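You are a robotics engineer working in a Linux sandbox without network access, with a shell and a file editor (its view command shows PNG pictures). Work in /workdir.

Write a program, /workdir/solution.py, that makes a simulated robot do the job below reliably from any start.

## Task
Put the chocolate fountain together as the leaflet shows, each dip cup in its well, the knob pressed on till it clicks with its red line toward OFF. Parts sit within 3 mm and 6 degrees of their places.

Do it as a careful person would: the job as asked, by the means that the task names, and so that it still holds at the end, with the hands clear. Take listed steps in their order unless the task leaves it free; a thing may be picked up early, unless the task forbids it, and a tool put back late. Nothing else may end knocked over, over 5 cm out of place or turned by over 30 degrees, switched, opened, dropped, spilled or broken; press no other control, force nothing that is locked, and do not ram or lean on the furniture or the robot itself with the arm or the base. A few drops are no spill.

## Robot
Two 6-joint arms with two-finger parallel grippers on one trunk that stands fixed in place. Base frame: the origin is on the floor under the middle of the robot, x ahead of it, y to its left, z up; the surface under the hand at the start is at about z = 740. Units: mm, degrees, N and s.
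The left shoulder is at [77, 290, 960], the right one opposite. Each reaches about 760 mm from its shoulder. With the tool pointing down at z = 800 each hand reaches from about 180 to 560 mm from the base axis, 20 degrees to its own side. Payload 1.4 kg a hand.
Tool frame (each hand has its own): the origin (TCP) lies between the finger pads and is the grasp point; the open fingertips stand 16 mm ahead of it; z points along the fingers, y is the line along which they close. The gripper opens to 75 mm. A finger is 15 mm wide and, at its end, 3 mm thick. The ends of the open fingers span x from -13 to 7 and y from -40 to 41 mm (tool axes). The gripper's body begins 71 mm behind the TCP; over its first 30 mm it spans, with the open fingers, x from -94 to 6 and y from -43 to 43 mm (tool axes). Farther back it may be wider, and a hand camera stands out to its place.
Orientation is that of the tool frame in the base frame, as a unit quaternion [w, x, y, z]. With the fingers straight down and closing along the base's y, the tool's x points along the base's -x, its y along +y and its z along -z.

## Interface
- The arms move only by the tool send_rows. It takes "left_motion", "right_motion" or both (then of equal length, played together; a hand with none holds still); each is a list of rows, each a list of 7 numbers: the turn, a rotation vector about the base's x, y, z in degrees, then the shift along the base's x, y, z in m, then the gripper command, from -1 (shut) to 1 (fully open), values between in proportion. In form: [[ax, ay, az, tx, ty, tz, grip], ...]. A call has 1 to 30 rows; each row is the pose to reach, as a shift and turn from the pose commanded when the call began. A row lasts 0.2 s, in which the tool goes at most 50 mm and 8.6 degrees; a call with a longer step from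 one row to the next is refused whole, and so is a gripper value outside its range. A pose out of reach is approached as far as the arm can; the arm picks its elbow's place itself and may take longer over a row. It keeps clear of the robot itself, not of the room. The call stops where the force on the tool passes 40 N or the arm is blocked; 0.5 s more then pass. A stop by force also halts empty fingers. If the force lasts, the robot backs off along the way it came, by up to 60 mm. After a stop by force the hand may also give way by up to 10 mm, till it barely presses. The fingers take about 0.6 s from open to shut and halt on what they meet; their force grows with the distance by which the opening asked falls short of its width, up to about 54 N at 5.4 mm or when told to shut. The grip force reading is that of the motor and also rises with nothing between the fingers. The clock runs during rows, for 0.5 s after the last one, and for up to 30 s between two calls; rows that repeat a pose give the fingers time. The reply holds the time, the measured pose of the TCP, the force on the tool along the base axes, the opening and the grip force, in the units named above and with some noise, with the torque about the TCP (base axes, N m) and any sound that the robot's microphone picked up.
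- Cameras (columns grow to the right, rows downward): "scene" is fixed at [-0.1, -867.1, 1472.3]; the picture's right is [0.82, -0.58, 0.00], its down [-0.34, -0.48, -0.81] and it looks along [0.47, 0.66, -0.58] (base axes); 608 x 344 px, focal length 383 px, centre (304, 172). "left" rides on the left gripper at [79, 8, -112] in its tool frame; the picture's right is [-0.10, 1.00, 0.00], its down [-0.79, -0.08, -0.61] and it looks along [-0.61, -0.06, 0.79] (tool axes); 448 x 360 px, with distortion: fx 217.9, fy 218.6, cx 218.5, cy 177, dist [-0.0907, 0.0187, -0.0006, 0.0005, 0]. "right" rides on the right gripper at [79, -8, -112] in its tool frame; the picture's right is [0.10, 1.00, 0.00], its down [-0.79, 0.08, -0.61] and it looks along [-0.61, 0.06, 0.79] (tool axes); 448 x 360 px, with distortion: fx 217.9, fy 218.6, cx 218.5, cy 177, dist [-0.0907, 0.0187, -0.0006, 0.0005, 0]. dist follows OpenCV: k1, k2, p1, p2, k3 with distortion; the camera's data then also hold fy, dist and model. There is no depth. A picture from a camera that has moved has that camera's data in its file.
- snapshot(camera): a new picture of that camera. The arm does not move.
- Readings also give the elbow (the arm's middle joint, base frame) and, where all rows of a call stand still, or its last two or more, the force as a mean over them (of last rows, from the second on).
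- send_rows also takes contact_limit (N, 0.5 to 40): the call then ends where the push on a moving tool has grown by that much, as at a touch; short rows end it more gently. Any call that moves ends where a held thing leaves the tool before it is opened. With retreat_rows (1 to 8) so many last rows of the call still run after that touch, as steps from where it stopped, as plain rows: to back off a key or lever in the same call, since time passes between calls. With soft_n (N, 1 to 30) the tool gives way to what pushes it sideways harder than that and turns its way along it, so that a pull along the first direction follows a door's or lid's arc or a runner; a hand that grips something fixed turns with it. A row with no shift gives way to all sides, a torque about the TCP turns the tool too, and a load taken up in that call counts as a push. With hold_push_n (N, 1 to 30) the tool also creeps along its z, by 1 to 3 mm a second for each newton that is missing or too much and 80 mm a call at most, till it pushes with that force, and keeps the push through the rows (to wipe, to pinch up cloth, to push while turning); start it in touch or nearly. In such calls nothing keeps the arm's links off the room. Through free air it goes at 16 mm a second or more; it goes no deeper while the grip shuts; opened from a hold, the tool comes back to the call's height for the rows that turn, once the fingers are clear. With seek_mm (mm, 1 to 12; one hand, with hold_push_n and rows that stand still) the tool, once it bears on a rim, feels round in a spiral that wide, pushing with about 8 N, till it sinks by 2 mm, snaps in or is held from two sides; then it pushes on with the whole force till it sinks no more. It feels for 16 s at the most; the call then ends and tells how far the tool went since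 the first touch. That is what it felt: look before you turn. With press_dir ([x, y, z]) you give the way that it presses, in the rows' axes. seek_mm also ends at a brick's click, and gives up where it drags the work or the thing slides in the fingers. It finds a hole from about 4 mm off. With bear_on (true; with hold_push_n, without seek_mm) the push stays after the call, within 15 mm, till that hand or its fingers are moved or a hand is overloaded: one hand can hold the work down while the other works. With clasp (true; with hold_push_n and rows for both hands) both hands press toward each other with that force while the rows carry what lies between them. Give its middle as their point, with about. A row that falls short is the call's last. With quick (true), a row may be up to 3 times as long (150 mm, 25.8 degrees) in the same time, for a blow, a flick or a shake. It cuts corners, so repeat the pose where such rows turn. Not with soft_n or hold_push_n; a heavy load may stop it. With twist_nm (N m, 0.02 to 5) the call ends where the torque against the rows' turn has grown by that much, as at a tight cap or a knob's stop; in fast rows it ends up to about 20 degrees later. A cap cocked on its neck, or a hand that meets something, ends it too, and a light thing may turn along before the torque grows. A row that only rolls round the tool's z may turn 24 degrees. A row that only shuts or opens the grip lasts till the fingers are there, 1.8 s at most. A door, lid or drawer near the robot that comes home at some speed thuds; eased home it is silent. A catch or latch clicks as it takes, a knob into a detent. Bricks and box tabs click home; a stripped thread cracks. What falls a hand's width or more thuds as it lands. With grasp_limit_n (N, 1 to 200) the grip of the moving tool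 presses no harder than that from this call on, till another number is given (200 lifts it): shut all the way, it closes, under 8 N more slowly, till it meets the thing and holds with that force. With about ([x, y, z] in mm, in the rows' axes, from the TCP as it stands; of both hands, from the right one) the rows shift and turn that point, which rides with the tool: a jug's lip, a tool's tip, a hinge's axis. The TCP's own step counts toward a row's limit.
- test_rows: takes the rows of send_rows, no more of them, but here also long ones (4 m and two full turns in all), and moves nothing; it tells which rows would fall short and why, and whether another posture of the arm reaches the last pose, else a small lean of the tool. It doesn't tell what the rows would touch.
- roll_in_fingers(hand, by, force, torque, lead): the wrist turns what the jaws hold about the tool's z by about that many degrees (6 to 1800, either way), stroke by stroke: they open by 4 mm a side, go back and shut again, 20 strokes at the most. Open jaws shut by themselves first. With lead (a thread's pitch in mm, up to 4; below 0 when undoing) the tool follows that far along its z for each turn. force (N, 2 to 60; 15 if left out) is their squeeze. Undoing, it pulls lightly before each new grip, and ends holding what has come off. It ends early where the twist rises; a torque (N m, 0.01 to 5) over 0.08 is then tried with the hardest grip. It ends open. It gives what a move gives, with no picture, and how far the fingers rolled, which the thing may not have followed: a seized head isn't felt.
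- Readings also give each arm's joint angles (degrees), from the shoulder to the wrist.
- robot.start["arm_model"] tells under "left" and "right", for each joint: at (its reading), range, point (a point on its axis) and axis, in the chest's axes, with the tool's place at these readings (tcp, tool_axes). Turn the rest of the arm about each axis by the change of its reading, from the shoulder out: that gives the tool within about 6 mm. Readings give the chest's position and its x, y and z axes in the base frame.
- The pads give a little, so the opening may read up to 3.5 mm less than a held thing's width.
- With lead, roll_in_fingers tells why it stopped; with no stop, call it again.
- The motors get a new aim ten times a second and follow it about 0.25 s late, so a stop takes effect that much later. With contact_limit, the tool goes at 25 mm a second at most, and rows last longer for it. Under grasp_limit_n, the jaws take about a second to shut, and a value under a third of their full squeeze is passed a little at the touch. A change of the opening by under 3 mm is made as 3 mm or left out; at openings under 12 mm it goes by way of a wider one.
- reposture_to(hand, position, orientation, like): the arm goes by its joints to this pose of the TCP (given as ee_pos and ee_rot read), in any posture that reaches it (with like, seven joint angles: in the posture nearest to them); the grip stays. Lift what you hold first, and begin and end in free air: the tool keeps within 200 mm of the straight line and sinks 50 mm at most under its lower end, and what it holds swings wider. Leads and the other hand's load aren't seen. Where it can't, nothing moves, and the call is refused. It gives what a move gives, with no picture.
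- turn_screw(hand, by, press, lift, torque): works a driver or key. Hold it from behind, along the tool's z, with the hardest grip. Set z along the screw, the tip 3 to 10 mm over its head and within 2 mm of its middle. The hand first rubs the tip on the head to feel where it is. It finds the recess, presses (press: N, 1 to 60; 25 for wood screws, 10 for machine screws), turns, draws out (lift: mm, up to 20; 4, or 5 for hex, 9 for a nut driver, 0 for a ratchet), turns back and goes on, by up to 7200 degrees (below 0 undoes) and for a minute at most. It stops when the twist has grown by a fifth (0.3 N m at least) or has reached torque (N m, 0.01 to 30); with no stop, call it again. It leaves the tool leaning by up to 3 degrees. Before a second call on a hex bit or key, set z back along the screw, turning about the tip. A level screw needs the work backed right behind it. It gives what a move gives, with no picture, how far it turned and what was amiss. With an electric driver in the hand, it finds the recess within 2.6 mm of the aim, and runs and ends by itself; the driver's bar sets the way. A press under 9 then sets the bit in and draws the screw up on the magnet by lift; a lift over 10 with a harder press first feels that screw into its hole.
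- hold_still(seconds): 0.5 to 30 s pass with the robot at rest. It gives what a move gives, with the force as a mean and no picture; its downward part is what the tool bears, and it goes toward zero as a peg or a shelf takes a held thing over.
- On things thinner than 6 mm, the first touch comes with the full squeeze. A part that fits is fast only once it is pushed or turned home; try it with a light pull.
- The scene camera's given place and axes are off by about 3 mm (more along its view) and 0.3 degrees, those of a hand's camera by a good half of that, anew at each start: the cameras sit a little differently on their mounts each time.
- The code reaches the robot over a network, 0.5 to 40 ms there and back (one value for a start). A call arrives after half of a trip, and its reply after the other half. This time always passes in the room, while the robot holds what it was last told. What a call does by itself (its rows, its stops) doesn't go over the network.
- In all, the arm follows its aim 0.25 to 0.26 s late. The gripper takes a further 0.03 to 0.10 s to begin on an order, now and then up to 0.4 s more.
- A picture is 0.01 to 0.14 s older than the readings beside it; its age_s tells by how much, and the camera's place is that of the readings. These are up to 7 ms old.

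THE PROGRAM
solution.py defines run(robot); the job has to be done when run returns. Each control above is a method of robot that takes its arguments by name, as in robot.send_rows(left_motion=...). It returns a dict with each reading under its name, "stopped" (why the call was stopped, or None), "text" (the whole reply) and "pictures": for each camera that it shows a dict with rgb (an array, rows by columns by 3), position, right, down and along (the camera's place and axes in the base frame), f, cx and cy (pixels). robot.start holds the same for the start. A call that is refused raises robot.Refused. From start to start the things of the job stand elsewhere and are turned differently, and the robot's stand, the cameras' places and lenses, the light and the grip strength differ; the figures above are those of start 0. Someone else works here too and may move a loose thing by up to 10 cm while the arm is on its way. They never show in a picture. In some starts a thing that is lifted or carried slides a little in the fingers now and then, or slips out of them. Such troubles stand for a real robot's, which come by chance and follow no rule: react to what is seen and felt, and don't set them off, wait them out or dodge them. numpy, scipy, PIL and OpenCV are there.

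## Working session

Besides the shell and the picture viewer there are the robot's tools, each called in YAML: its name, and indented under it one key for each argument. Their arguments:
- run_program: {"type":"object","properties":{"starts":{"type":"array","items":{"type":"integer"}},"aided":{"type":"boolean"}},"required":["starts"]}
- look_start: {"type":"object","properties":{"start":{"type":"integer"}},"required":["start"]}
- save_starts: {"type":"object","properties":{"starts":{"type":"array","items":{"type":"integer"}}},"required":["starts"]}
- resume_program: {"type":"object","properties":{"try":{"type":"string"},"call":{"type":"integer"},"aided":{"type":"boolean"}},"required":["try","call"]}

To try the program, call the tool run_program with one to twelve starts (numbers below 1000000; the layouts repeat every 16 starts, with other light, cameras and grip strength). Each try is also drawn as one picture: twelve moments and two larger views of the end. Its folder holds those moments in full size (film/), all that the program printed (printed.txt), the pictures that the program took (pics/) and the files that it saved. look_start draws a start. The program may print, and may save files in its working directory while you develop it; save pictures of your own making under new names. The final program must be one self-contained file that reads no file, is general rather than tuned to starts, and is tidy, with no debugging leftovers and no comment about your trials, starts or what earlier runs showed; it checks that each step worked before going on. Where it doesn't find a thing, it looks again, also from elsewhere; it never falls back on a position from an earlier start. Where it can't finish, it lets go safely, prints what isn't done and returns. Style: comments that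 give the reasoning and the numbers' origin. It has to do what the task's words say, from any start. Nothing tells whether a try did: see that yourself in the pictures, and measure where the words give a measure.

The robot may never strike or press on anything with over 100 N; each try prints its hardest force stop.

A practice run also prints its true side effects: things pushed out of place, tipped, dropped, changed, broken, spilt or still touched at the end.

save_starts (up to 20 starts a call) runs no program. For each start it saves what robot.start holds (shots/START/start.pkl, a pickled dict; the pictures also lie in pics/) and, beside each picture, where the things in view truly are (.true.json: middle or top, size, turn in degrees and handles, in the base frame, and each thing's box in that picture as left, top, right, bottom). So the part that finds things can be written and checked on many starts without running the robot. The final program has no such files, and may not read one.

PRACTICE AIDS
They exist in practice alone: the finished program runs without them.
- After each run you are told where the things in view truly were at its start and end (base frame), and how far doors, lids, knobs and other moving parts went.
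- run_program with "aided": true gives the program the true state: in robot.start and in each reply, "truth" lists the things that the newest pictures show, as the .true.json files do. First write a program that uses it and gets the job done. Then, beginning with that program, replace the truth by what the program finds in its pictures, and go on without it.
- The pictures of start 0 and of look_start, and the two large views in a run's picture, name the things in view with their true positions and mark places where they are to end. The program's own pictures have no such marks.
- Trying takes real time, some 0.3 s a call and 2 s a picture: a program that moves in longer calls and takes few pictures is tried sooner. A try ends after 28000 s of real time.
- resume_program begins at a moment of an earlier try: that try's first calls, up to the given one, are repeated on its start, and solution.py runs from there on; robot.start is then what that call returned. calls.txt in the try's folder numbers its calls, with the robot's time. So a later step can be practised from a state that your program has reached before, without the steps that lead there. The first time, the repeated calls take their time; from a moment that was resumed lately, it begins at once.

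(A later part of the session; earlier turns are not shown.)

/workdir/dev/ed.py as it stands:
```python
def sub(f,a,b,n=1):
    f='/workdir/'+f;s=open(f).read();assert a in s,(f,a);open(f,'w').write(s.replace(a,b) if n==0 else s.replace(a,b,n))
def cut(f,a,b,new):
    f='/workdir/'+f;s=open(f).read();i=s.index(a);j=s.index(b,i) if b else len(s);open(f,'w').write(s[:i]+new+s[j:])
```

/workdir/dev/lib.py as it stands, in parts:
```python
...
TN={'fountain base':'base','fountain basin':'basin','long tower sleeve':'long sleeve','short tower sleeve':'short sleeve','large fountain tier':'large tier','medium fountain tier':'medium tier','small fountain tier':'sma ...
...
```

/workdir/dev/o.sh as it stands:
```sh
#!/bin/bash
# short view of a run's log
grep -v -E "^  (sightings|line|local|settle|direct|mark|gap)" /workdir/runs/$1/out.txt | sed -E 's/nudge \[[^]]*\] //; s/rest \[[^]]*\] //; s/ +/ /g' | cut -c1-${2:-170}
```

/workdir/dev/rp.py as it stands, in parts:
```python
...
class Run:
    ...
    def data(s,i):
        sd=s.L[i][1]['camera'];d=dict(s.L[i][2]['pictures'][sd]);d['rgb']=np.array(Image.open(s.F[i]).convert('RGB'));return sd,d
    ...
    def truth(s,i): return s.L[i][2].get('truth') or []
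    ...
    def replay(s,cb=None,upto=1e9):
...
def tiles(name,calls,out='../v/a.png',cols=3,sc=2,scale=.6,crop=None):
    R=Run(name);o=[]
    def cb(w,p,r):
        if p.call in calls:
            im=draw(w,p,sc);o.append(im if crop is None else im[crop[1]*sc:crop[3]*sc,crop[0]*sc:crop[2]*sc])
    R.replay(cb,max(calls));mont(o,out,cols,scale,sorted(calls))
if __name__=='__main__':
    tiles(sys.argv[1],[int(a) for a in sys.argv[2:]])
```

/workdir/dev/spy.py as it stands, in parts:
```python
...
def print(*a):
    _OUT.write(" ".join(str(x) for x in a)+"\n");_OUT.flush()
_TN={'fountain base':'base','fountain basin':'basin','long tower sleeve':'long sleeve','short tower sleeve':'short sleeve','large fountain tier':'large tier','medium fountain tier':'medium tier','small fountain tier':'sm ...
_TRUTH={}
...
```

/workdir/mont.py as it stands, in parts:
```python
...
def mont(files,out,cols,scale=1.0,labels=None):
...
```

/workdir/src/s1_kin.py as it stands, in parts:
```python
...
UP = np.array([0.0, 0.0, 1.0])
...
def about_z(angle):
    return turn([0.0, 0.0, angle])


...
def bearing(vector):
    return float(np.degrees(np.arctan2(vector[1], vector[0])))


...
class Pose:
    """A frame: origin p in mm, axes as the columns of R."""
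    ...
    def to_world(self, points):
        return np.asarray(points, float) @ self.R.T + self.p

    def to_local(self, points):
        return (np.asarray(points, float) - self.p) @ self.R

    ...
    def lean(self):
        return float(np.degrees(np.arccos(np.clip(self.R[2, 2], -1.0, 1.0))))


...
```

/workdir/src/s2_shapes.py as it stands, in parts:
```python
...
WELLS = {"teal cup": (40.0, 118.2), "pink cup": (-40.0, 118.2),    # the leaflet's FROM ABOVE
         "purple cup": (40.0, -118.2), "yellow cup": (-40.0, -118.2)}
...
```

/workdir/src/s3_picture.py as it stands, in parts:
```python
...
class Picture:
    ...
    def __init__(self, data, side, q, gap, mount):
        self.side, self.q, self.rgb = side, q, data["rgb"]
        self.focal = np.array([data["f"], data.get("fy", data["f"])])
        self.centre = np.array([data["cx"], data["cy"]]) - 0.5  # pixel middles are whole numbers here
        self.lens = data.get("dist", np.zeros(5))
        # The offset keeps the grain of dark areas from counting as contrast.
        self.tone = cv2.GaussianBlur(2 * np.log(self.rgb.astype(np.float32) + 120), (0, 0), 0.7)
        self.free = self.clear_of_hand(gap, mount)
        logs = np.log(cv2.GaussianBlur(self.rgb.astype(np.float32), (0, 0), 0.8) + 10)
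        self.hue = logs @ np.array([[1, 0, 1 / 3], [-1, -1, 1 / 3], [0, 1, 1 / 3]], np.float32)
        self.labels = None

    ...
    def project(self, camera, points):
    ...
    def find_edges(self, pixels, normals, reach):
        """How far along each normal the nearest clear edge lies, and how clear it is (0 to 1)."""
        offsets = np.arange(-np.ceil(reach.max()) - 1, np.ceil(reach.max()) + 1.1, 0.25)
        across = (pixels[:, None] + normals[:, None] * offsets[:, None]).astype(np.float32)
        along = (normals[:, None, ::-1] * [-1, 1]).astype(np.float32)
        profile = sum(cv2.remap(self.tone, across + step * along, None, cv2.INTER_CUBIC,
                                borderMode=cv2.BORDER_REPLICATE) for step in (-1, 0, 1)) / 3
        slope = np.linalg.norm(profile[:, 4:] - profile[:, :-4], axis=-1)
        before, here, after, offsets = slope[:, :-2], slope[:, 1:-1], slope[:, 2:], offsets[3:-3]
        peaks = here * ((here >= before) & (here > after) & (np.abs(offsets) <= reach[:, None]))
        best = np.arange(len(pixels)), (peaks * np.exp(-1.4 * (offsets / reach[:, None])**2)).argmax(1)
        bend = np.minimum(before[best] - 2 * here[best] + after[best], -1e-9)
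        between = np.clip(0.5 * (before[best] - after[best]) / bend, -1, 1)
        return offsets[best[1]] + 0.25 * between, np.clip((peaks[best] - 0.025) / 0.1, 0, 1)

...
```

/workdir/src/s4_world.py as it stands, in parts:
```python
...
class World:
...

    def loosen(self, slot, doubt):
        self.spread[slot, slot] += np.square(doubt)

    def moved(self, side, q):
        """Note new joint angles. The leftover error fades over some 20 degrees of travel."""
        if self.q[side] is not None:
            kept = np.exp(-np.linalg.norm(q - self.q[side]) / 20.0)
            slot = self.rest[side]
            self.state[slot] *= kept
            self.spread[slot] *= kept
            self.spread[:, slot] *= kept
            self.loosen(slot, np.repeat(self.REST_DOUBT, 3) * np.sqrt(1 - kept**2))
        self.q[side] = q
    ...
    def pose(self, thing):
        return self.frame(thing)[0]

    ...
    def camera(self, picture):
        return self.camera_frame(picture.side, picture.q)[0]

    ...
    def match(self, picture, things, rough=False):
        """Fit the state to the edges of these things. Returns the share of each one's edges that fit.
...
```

View /workdir/runs/020_start3/film.png

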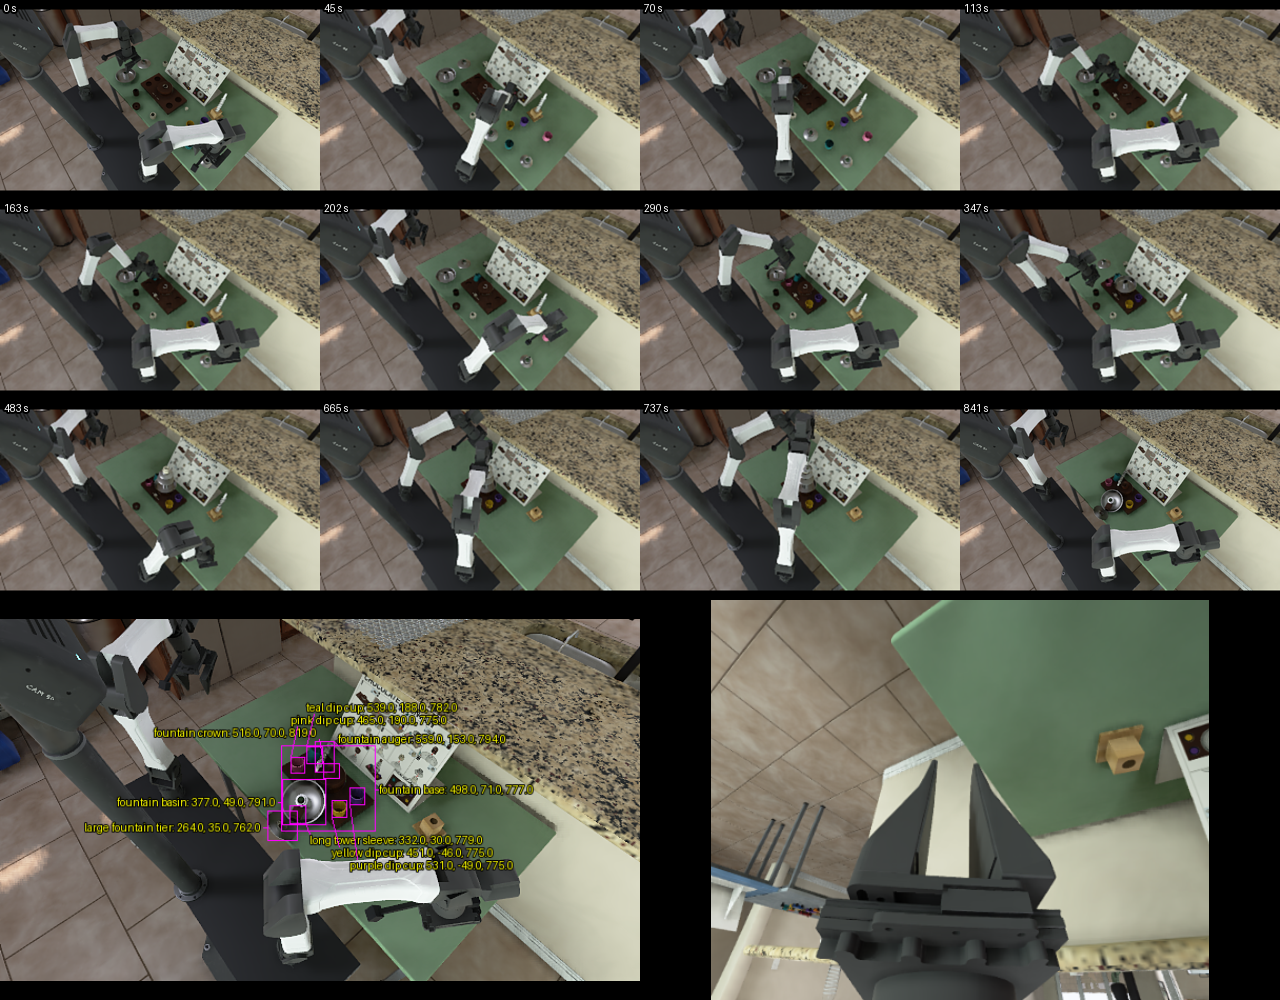

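```bash
cd /workdir; grep -A16 "^@ 1 " runs/020_start4/out.txt | cut -c1-200;  dev/o.sh 020_start3 | grep -E "^@|down|DROP|UNAB|STOP|heard|VAC" | awk '/^@/{printf "\n%s:",$0;next} /down/{printf " %s",$0 ~ /x/ ? "" : "d";next} {printf " [%s]",$0}'; echo; dev/o.sh 020_start3 | sed -n '/^@ 12/,$p' | head -50
```

```text
@ 1 call 92
teal cup 114.2
  direct 8.5 take [1000000.        1.5] leave [4.2 7.4]
  plan 8.5 right [ 44.2 345.6 400.3] None
  sightings [(array([ 4.4, -2.4,  0. ]), np.float64(0.97))]
  #94 r n3 base -1.00 rest [0.1 0.2 0.1] | teal cup 0.81 nudge [-2.4  1.5  0.   0.   0. ] seat [ 160.6 -537.   -12. ] lean 0.0 | err [ 5.5 -2.4 -0.2] tilt 0 
  settle 1 [-0.8  0.6  1.1] [-0.2 -0.   0.1]
  #96 r n2 base -1.00 rest [-0.1 -0.4  0.6] | teal cup 0.72 nudge [-3.6  2.2  0.   0.   0. ] seat [ 158.9 -536.4  -12. ] lean 0.0 | err [ 3.9 -1.8 -0.2] tilt 0 
  settle 1 [-0.1  0.  -2. ] [-0.4 -0.3  0.1]
  gap 46.2 9.0
  local [2.4 0.4 1.8] [-0.7 -0.  -0.7]
  #100 r n2 base -1.00 rest [ 0.5 -0.3  0.4] | teal cup 0.82 nudge [ 0.7  0.2  0.9 -0.1  0.7] seat [ 157.1 -536.2    9.9] lean 1.5 | err [ 5.6 -0.4  0.7] tilt 1 
  #103 r n6 base 0.83 rest [-0.9 -0.9  0.5] | teal cup 0.59 nudge [ 0.6  0.3  1.  -0.   0.7] seat [ 2.8 -0.3 32.2] lean 0.4 | err [ 2.8  3.6 -0. ] tilt 1 
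  #105 r n6 base 0.83 rest [-0.6 -1.1  0.8] | teal cup 0.63 nudge [0.5 0.4 1.  0.1 0.6] seat [ 0.7 -1.3 18.4] lean 0.0 | err [2.6 3.8 0.2] tilt 0 
  #107 r n6 base 0.82 rest [-1.  -0.4  0.7] | teal cup 0.46 nudge [0.5 0.4 1.  0.1 0.6] seat [4.3 4.4 9.2] lean 1.5 | err [ 3.9  5.  -0. ] tilt 4 
  down -2 [4.6 4.2 9.2] [-0.6, -0.6, 1.7]
  #109 r n6 base 0.83 rest [-0.1 -0.1  1. ] | teal cup 0.46 nudge [0.4 0.4 1.  0.2 0.7] seat [-0.2  0.  15.8] lean 0.1 | err [ 3.8  4.3 -0.4] tilt 4 

@ 0 call 19: [ UNABLE it is not where or as it was planned for] d d [ [47] {'heard': 'snap'}]
@ 1 call 52: d d d d d d d d d d d d [ UNABLE it would not go into its seat] d d d d d d d d d
@ 2 call 175: d
@ 3 call 196: d
@ 4 call 213: d
@ 5 call 229: [STOP stopped in row 11 (left hand): the held thing left the tool; the commanded pose is now the measured one []] [ UNABLE the arm was stopped on its way] [ DROPPED from [476.5 233.3 825.9] [([452.0, 325.0, 769.0], 0)]] d
@ 6 call 281: d d
@ 7 call 307: d
@ 8 call 325: d
@ 9 call 344: d
@ 10 call 363: d
@ 11 call 383: d
@ 12 call 405: d d d d d d d d d d d d d d d d d d d d d d d d d d d d d d d d d d d d d d d d d d d d d d d d d d d d d d d d d d d d d d d d d d d d d d d d [ UNABLE it would not go into its seat] [ [597] {'heard': 'thud, thud, thud, thud'}] d d d d d d
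@ 13 call 617: [ UNABLE it is not where or as it was planned for] d [ [637] {'heard': 'thud'}]
@ 12 call 405
auger 503.0
 plan 19.6 right [89.6 1.8 39.6] None
 #407 r n2 base -1.00 | auger 0.56 seat [ 148.7 -348. -56. ] lean 0.2 | err [ 1.4 -0.2 0.5] tilt 0 
 #409 r n2 base -1.00 | auger 0.49 seat [ 148.8 -348.1 -56. ] lean 0.3 | err [ 1.4 -0.2 0.5] tilt 0 
 #414 r n2 base -1.00 | auger 0.84 seat [ 143. -348.8 6.2] lean 3.4 | err [-8.8 -0.1 -0.5] tilt 1 
 #416 r n1 base -1.00 | auger 0.66 seat [ -0.4 -0.5 225.2] lean 0.4 | err [-9.1 -5.5 -0.3] tilt 4 
 watch 13.343719679813034 [ 516.6 158.6 1081.7] [ 0.6 -0.1 -0.8]
 #418 l n6 base -1.00 | auger 0.35 seat [ 1.2 1.8 224.7] lean 0.9 | err [-8.1 -3.9 -0.8] tilt 4 
 #420 l n6 base -1.00 | auger 0.37 seat [ 0.2 0.3 211.7] lean 0.8 | err [-7.6 -5.1 0.2] tilt 6 
 #422 l n6 base -1.00 | auger 0.32 seat [ -0.6 0.8 217.3] lean 0.1 | err [-8.6 -4.3 -0.2] tilt 5 
 #424 l n6 base -1.00 | auger 0.32 seat [ 0.3 -1.5 199.5] lean 0.4 | err [-7.1 -6.4 -1. ] tilt 5 
 down 200.0 [ 0.2 -1.5 199.5] [1.9, 2.2, 4.3]
 #426 l n6 base -1.00 | auger 0.30 seat [ -0.7 -1.5 176.3] lean 0.5 | err [-8.1 -5.2 -0.2] tilt 5 
 down 177.0 [ -0.7 -1.4 176.3] [1.7, 2.1, 1.3]
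 #428 l n6 base -1.00 | auger 0.34 seat [ -0.5 -2.6 142.7] lean 0.3 | err [-7.3 -6.5 -0.8] tilt 5 
 down 142.0 [ -0.6 -2.6 142.7] [3.3, 3.2, 1.6]
 #430 l n7 base -1.00 | auger 0.31 seat [-0.6 -1.9 92.5] lean 0.2 | err [-8.7 -5. -1. ] tilt 5 [('short sleeve', 0.33), ('small tier', 0.39)]
 down 92.0 [-0.7 -1.9 92.5] [0.2, -0.1, 0.3]
 #432 l n6 base -1.00 | auger 0.23 seat [-1.1 -2. 40.2] lean 0.1 | err [-8.2 -6.1 -1.3] tilt 5 [('medium tier', 0.14), ('short sleeve', 0.22), ('small tier', 0.35)]
 down 40 [-1.2 -2. 40.2] [0.7, 0.1, 1.3]
 #434 l n6 base -1.00 | auger 0.19 seat [ 7.9 7. 11. ] lean 2.5 | err [-3.1 -1.8 -2.6] tilt 5 [('medium tier', 0.19), ('short sleeve', 0.22), ('small tier', 0.39)]
 down -8 [ 8.2 6.6 11. ] [-1.5, -1.1, 2.2]
 #436 l n6 base -1.00 | auger 0.32 seat [ 1.1 -1.8 216.6] lean 0.2 | err [-7.1 -5.9 -0.9] tilt 5 
 #438 l n6 base -1.00 | auger 0.37 seat [ -0.6 -1.6 217.7] lean 0.3 | err [-7.5 -5.3 -0.8] tilt 5 
 #440 l n6 base -1.00 | auger 0.40 seat [ 0.4 -0. 216.8] lean 0.1 | err [-7.8 -5.5 0.3] tilt 5 
 #442 l n6 base -1.00 | auger 0.29 seat [ 0.4 -0.2 198.5] lean 0.3 | err [-7.3 -5.2 1. ] tilt 6 
 down 200.0 [ 0.4 -0.2 198.5] [11.2, 9.0, 7.2]
 #444 l n6 base -1.00 | auger 0.30 seat [ -0.4 -0.7 174.6] lean 0.4 | err [-7.9 -5.4 0.1] tilt 6 
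 down 177.0 [ -0.5 -0.7 174.6] [9.5, 7.2, 5.7]
 #446 l n6 base -1.00 | auger 0.23 seat [ 0.3 0.1 141. ] lean 0.3 | err [-7.5 -4.8 -0.5] tilt 6 
 down 142.0 [ 0.3 0. 141. ] [2.9, 1.7, 1.1]
 #448 l n6 base -1.00 | auger 0.23 seat [ 0.2 -0.3 93.7] lean 0.1 | err [-7.9 -5.4 -0.8] tilt 5 [('medium tier', 0.25), ('short sleeve', 0.22), ('small tier', 0.44)]
 down 92.0 [ 0.2 -0.3 93.7] [2.2, 2.0, 1.4]
 #450 l n6 base -1.00 | auger 0.25 seat [-0.5 -0.5 40.2] lean 0.1 | err [-7.6 -5.7 -1.3] tilt 5 [('medium tier', 0.24), ('short sleeve', 0.44), ('small tier', 0.35)]
 down 40 [-0.5 -0.5 40.2] [0.5, 0.3, 0.5]
 #452 l n6 base -1.00 | auger 0.16 seat [10. 8.8 11.6] lean 3.0 | err [-1.7 -0.5 -3.1] tilt 6 [('medium tier', 0.21), ('short sleeve', 0.22), ('small tier', 0.34)]
 down -8 [10.4 8.3 11.6] [-2.1, -1.3, 3.6]
 #454 l n6 base -1.00 | auger 0.37 seat [ 0.4 -1.9 216.7] lean 0.2 | err [-7.5 -6.2 -0.8] tilt 5 
 #456 l n6 base -1.00 | auger 0.34 seat [ 0.1 -0.2 198.4] lean 0.3 | err [-8.6 -5.4 -0.1] tilt 5 
 down 200.0 [ 0.1 -0.2 198.4] [7.5, 5.0, 5.6]
 #458 l n6 base -1.00 | auger 0.35 seat [ 0. -0.1 175.5] lean 0.2 | err [-8.8 -5.4 0. ] tilt 5 
 down 177.0 [ 0. -0.1 175.5] [2.8, 1.7, 1.3]
 #460 l n6 base -1.00 | auger 0.33 seat [ 0.3 0.8 144.4] lean 0.2 | err [-9.1 -4.8 -0.1] tilt 5 [('small tier', 0.44)]
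 down 142.0 [ 0.3 0.8 144.4] [1.7, 1.7, 0.9]
 #462 l n6 base -1.00 | auger 0.30 seat [-0.6 -0.6 95.3] lean 0.2 | err [-9. -6.3 -0.2] tilt 5 [('small tier', 0.36)]
 down 92.0 [-0.7 -0.6 95.3] [2.4, 2.2, 0.1]
 #464 l n6 base -1.00 | auger 0.35 seat [-0.9 0.3 40.7] lean 0.3 | err [-8.4 -4.6 -0.8] tilt 5 [('medium tier', 0.23), ('short sleeve', 0.22), ('small tier', 0.37)]
 down 40 [-0.9 0.3 40.7] [-6.0, -5.0, 0.4]
 #466 l n6 base -1.00 | auger 0.20 seat [5.5 5.2 8. ] lean 2.2 | err [-5. -3. -2.6] tilt 5 [('medium tier', 0.18), ('short sleeve', 0.22), ('small tier', 0.41)]
```

```bash
cd /workdir/dev; export OMP_NUM_THREADS=1 OPENBLAS_NUM_THREADS=1; python3 - <<'E'
from rp import *
R=Run('020_start3')
for i in (407,414,416,418,424,430,432,434,452,466):
    print(i,[(t['name'][9:14],t['centre'],t['tilt'],t['foot_top_z'],t['yaw']) for t in R.truth(i) if 'auger' in t['name'] and 'hold' not in t['name'] or 'small' in t['name']])
mont([cv2.resize(R.data(i)[1]['rgb'][::-1,::-1,::-1],None,fx=1.4,fy=1.4,interpolation=cv2.INTER_CUBIC) for i in (407,414,418,434)],'../v/a.png',2)
E
```

```text
407 [('ntain', [517.0, 69.0, 1000.0], 0, [984.0, 1016.0], -164.0), ('auger', [644.0, -285.0, 864.0], 0, [748.0, 981.0], -102.0)]
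414 [('ntain', [517.0, 69.0, 1000.0], 0, [984.0, 1016.0], -164.0), ('auger', [642.0, -286.0, 927.0], 1, [811.0, 1044.0], -102.0)]
416 [('ntain', [517.0, 69.0, 1000.0], 0, [984.0, 1016.0], -164.0), ('auger', [524.0, 74.0, 1146.0], 4, [1029.0, 1263.0], -64.0)]
418 [('ntain', [517.0, 69.0, 1000.0], 0, [984.0, 1016.0], -164.0), ('auger', [524.0, 74.0, 1146.0], 4, [1029.0, 1263.0], -64.0)]
424 [('ntain', [517.0, 69.0, 1000.0], 0, [984.0, 1016.0], -164.0), ('auger', [524.0, 75.0, 1121.0], 5, [1004.0, 1238.0], -64.0)]
430 [('ntain', [522.0, 72.0, 1001.0], 4, [982.0, 1020.0], -163.0), ('auger', [524.0, 73.0, 1014.0], 5, [897.0, 1131.0], -64.0)]
432 [('ntain', [525.0, 75.0, 1001.0], 4, [982.0, 1020.0], -163.0), ('auger', [523.0, 74.0, 962.0], 5, [845.0, 1080.0], -64.0)]
434 [('ntain', [527.0, 78.0, 1001.0], 5, [981.0, 1021.0], -164.0), ('auger', [523.0, 75.0, 934.0], 5, [817.0, 1052.0], -65.0)]
452 [('ntain', [527.0, 79.0, 1001.0], 5, [981.0, 1021.0], -163.0), ('auger', [523.0, 75.0, 935.0], 6, [818.0, 1052.0], -66.0)]
466 [('ntain', [527.0, 78.0, 1001.0], 4, [982.0, 1020.0], -162.0), ('auger', [523.0, 75.0, 931.0], 5, [814.0, 1048.0], -66.0)]
```

View /workdir/v/a.png

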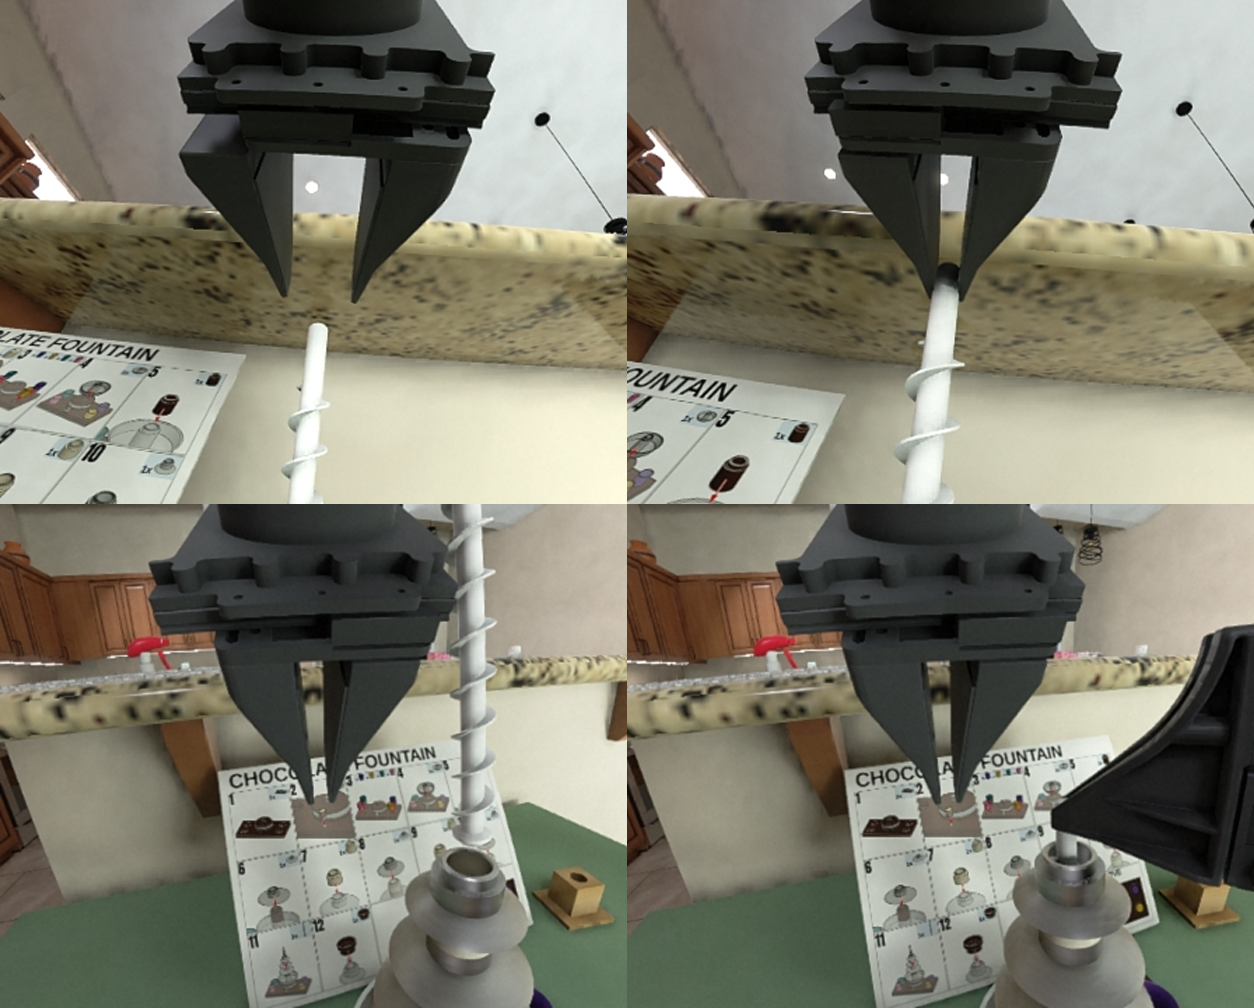

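```bash
cd /workdir; for r in 020_start3 020_start4 015_start0; do echo $r; sed -n '1,/snap/p' runs/$r/out.txt | grep -E "^  (#|line|mark)" | sed -E 's/^  (#[0-9]+ .).*(yaw -?[0-9]+).*/\1 \2/' | paste - - - | head -8 | cut -c1-150; done; cd dev; export OMP_NUM_THREADS=1; python3 - <<'E'
from rp import *
o=[]
for n,cs in(('020_start4',(21,25,28,31,34,92)),('020_start3',(21,25,27,30,33,52))):
    R=Run(n)
    def cb(w,p,r):
        if p.call in cs:
            u=p.project(w.camera(p),w.pose(w['knob']).to_world([0,0,12])).astype(int);o.append(cv2.resize(cv2.getRectSubPix(p.rgb[...,::-1].copy(),(50,50),u.astype(float)),None,fx=4,fy=4,interpolation=cv2.INTER_CUBIC)[::-1,::-1].copy())
    R.replay(cb,max(cs))
mont(o,'../v/a.png',6)
E
```

```text
020_start3
#21 r yaw 16	  line [102.1   0.4   0.2] 0.87 0.76	  mark 102.1 +- 1.3 to base 14.5
#23 r yaw 16	  line [104.2   1.2   0.1] 0.85 0.71	  mark 104.2 +- 1.4 to base 16.5
#26 r yaw 16	  line [101.7  -0.1  -1. ] 0.77 0.46	  mark 101.7 +- 2.2 to base 14.0
#30 r yaw 16	  line [109.9   0.1  -0.3] 0.82 0.43	  mark 109.9 +- 2.3 to base 22.3
#32 r yaw 0	  line [102.9  -0.3  -0.3] 0.82 0.41	  mark 102.9 +- 2.4 to base -1.1
#34 r yaw 0	  line [105.   -0.2  -0.3] 0.87 0.41	  mark 105.0 +- 2.4 to base 1.2
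#36 r yaw 0	  line [105.2  -0.1  -0.3] 0.87 0.4	  mark 105.2 +- 2.5 to base 1.4
#38 r yaw 0	  line [106.4   0.1  -0.3] 0.88 0.4	  mark 106.4 +- 2.5 to base 2.7
020_start4
#21 l yaw 158	  line [248.9   0.8  -0.2] 0.86 0.75	  mark 248.9 +- 1.3 to base 162.5
#25 r yaw 158	  line [248.3   0.4   0.4] 0.84 0.7	  mark 248.3 +- 1.4 to base 161.9
#28 r yaw 158	  line [252.7   1.2  -0.6] 0.81 0.44	  mark 252.7 +- 2.3 to base 166.3
#31 r yaw 159	  line [249.4  -0.4   0.4] 0.73 0.44	  mark 249.4 +- 2.3 to base 163.2
#34 r yaw -3	  line [246.8   0.    0.4] 0.84 0.43	  mark 246.8 +- 2.3 to base -2.1
#36 r yaw -4	  line [247.6   0.    0.5] 0.85 0.42	  mark 247.6 +- 2.4 to base -1.6
#38 r yaw -4	  line [247.4   0.1   0.4] 0.86 0.41	  mark 247.4 +- 2.4 to base -1.7
#40 r yaw -3	  line [247.9   0.1   0.5] 0.86 0.41	  mark 247.9 +- 2.5 to base -0.9
015_start0
#21 l yaw 40	  line [125.1   0.6  -0.7] 0.9 0.77	  mark 125.1 +- 1.3 to base 38.0
#24 r yaw 40	  line [125.4   0.8   0.1] 0.88 0.78	  mark 125.4 +- 1.3 to base 38.3
#26 r yaw 40	  line [128.3   0.9   0.2] 0.81 0.53	  mark 128.3 +- 1.9 to base 41.2
#30 r yaw 40	  line [127.2   1.4   0.6] 0.82 0.55	  mark 127.2 +- 1.8 to base 40.1
#32 r yaw 1	  line [123.6   0.7   0.2] 0.85 0.55	  mark 123.6 +- 1.8 to base -2.3
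#34 r yaw 2	  line [122.    0.5   0.1] 0.84 0.55	  mark 122.0 +- 1.8 to base -3.4
```

View /workdir/v/a.png

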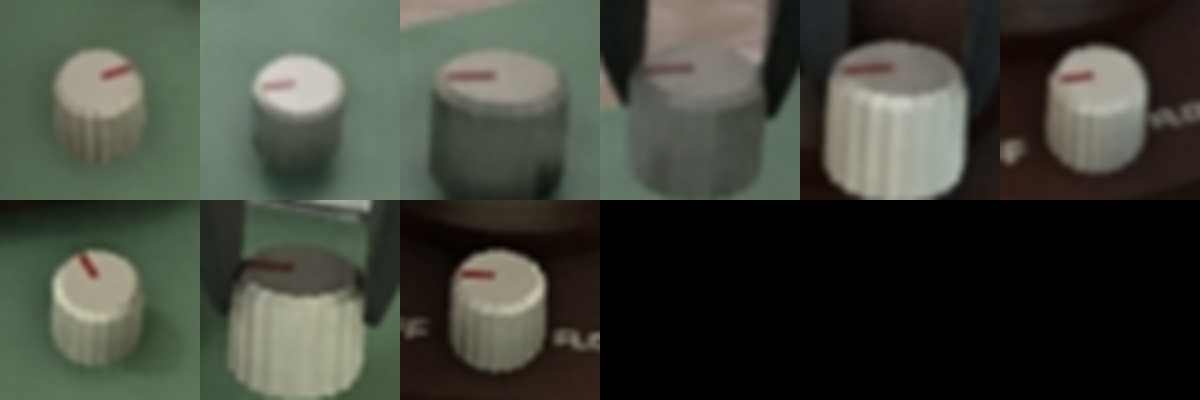

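```bash
cd /workdir/dev; export OMP_NUM_THREADS=1 OPENBLAS_NUM_THREADS=1; python3 - <<'E'
from ed import *
sub('src/s4_world.py','''    def loosen(self, slot, doubt):
        self.spread[slot, slot] += np.square(doubt)
''','''    def loosen(self, slot, doubt):
        """Add doubt: for each number of the slot, or along each row of a matrix."""
        ways = np.diag(doubt) if np.ndim(doubt) == 1 else doubt
        self.spread[np.ix_(slot, slot)] += ways.T @ ways

    def loosen_grip(self, part, slide, swing):
        """Allow that a held part has slid between the pads (mm) and swung about their line (degrees)."""
        x, y, z = part.anchor.R  # the tool's axes in the part's frame
        turns = np.array([y, np.cross(y, UP) / 3]) * swing
        self.loosen(part.slot, np.block([[np.array([x, y / 4, z]) * slide, np.zeros((3, 3))],
                                         [np.cross(part.kind.grip_height * UP, np.radians(turns)), turns]]))
''')
E
cat > t12.py <<'E'
from rp import *
import collections
from multiprocessing import Pool
def job(n):
    R=Run(n);out=[];seen=collections.Counter()
    def cb(w,p,r):
        for t in r:
            if t.carrier==p.side and t.name!='auger' and r.get(w['base'],0)>.6 and seen[t]<2:
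                T=R.truth(p.call);tb=[x for x in T if x['name']=='fountain base'];tt=[x for x in T if TN.get(x['name'])==t.name]
                B=w.pose(w['base'])
                if not tb or np.linalg.norm(B.to_local(w.pose(t).p)[:2]-(WELLS.get(t.name,(0,0))))>90:continue
                seen[t]+=1;sv=w.state.copy(),w.spread.copy();w.loosen_grip(t,5,2);s=w.match(p,[t])[t]
                TB=Pose(tb[0]['centre'][:2]+[740],about_z(tb[0]['yaw']+90));P=w.pose(t);c=B.to_local(P.to_world(UP*t.kind.height/2))
                x=min(tt,key=lambda x:np.linalg.norm(TB.to_local(x['centre'])-c));e=B.R@(c-TB.to_local(x['centre']));v=P.p-w.camera(p).p
                out.append((t.name[-3:] if 'cup' in t.name else t.name,about_z(-bearing(v))@e,s,P.lean(),x['tilt']));w.state,w.spread=sv
    R.replay(cb);return out
if __name__=='__main__':
  O=sum(Pool(2).map(job,sys.argv[1:]),[])
  for k in dict.fromkeys(o[0] for o in O):
    E=np.array([o[1] for o in O if o[0]==k]);print(k,len(E),'median',np.median(E,0),'sd',E.std(0),'share %.2f'%np.mean([o[2] for o in O if o[0]==k]),E[:,0].round(1) if k=='cup' else '')
E
time python3 t12.py 020_start3 020_start4 015_start0
```

```text
knob 6 median [-1.3  -0.04  0.84] sd [0.73 0.75 0.29] share 0.94 
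cup 24 median [0.67 0.28 1.12] sd [1.7  0.62 0.75] share 0.87 [ 8.  -1.   0.8  1.4  1.7  1.6  0.4  0.6 -0.1 -0.5 -0.7 -0.5  1.   1.3 -0.   0.3  0.7 -1.1  1.3  1.5  0.8  1.1  0.4  0. ]
basin 6 median [-1.59  0.05  0.03] sd [0.5  0.6  0.47] share 0.76 
long sleeve 6 median [ 1.31  0.35 -1.23] sd [0.29 0.24 0.22] share 0.78 
large tier 6 median [-0.85  0.13 -0.5 ] sd [0.88 0.64 0.45] share 0.75 
medium tier 4 median [-0.66  0.78 -0.69] sd [0.45 0.65 0.75] share 0.81 
short sleeve 6 median [-0.73  0.47 -0.7 ] sd [0.8  0.69 0.33] share 0.78 
real	0m46.866s
user	1m22.782s
sys	0m0.846s
```

```bash
cd /workdir/dev; export OMP_NUM_THREADS=1 OPENBLAS_NUM_THREADS=1; cp ../src/s3_picture.py /tmp/s3_old.py; python3 - <<'E'
from ed import *
sub('src/s3_picture.py','''        # The offset keeps the grain of dark areas from counting as contrast.
        self.tone = cv2.GaussianBlur(2 * np.log(self.rgb.astype(np.float32) + 120), (0, 0), 0.7)
''','''        self.tone = cv2.GaussianBlur(self.rgb.astype(np.float32), (0, 0), 0.7)
''')
sub('src/s3_picture.py','''        slope = np.linalg''','''        profile /= profile.mean(1, keepdims=True) / 2 + 60  # the offset keeps the grain of dark areas from counting
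        slope = np.linalg''')
E
time python3 t12.py 020_start3 020_start4 015_start0
```

```text
knob 6 median [-0.73 -0.03  0.5 ] sd [0.64 0.76 0.24] share 0.94 
cup 24 median [0.99 0.47 0.96] sd [2.21 0.69 0.99] share 0.85 [ 7.2  8.2  1.   1.5  1.9  1.6  0.6  0.5  5.5  2.  -0.6 -0.2  1.   1.2  0.2  0.5  0.  -0.9  1.5  1.6  0.8  1.2  0.5  0.1]
basin 6 median [-1.6   0.03 -0.  ] sd [0.51 0.6  0.47] share 0.77 
long sleeve 6 median [ 0.97  0.34 -1.03] sd [0.31 0.21 0.22] share 0.79 
large tier 6 median [-0.83  0.17 -0.5 ] sd [0.8  0.58 0.41] share 0.76 
medium tier 6 median [-0.74  0.76 -0.36] sd [0.47 0.7  0.6 ] share 0.81 
short sleeve 6 median [-0.61  0.53 -0.72] sd [0.63 0.65 0.31] share 0.77 
real	0m45.447s
user	1m20.177s
sys	0m0.536s
```

```bash
cd /workdir/dev; export OMP_NUM_THREADS=1 OPENBLAS_NUM_THREADS=1; python3 - <<'E'
from rp import *
tiles('020_start4',[94,96,100,103,105,107],cols=3,sc=4,scale=.6,crop=(135,110,305,290))
E
```

```text
(no output)
```

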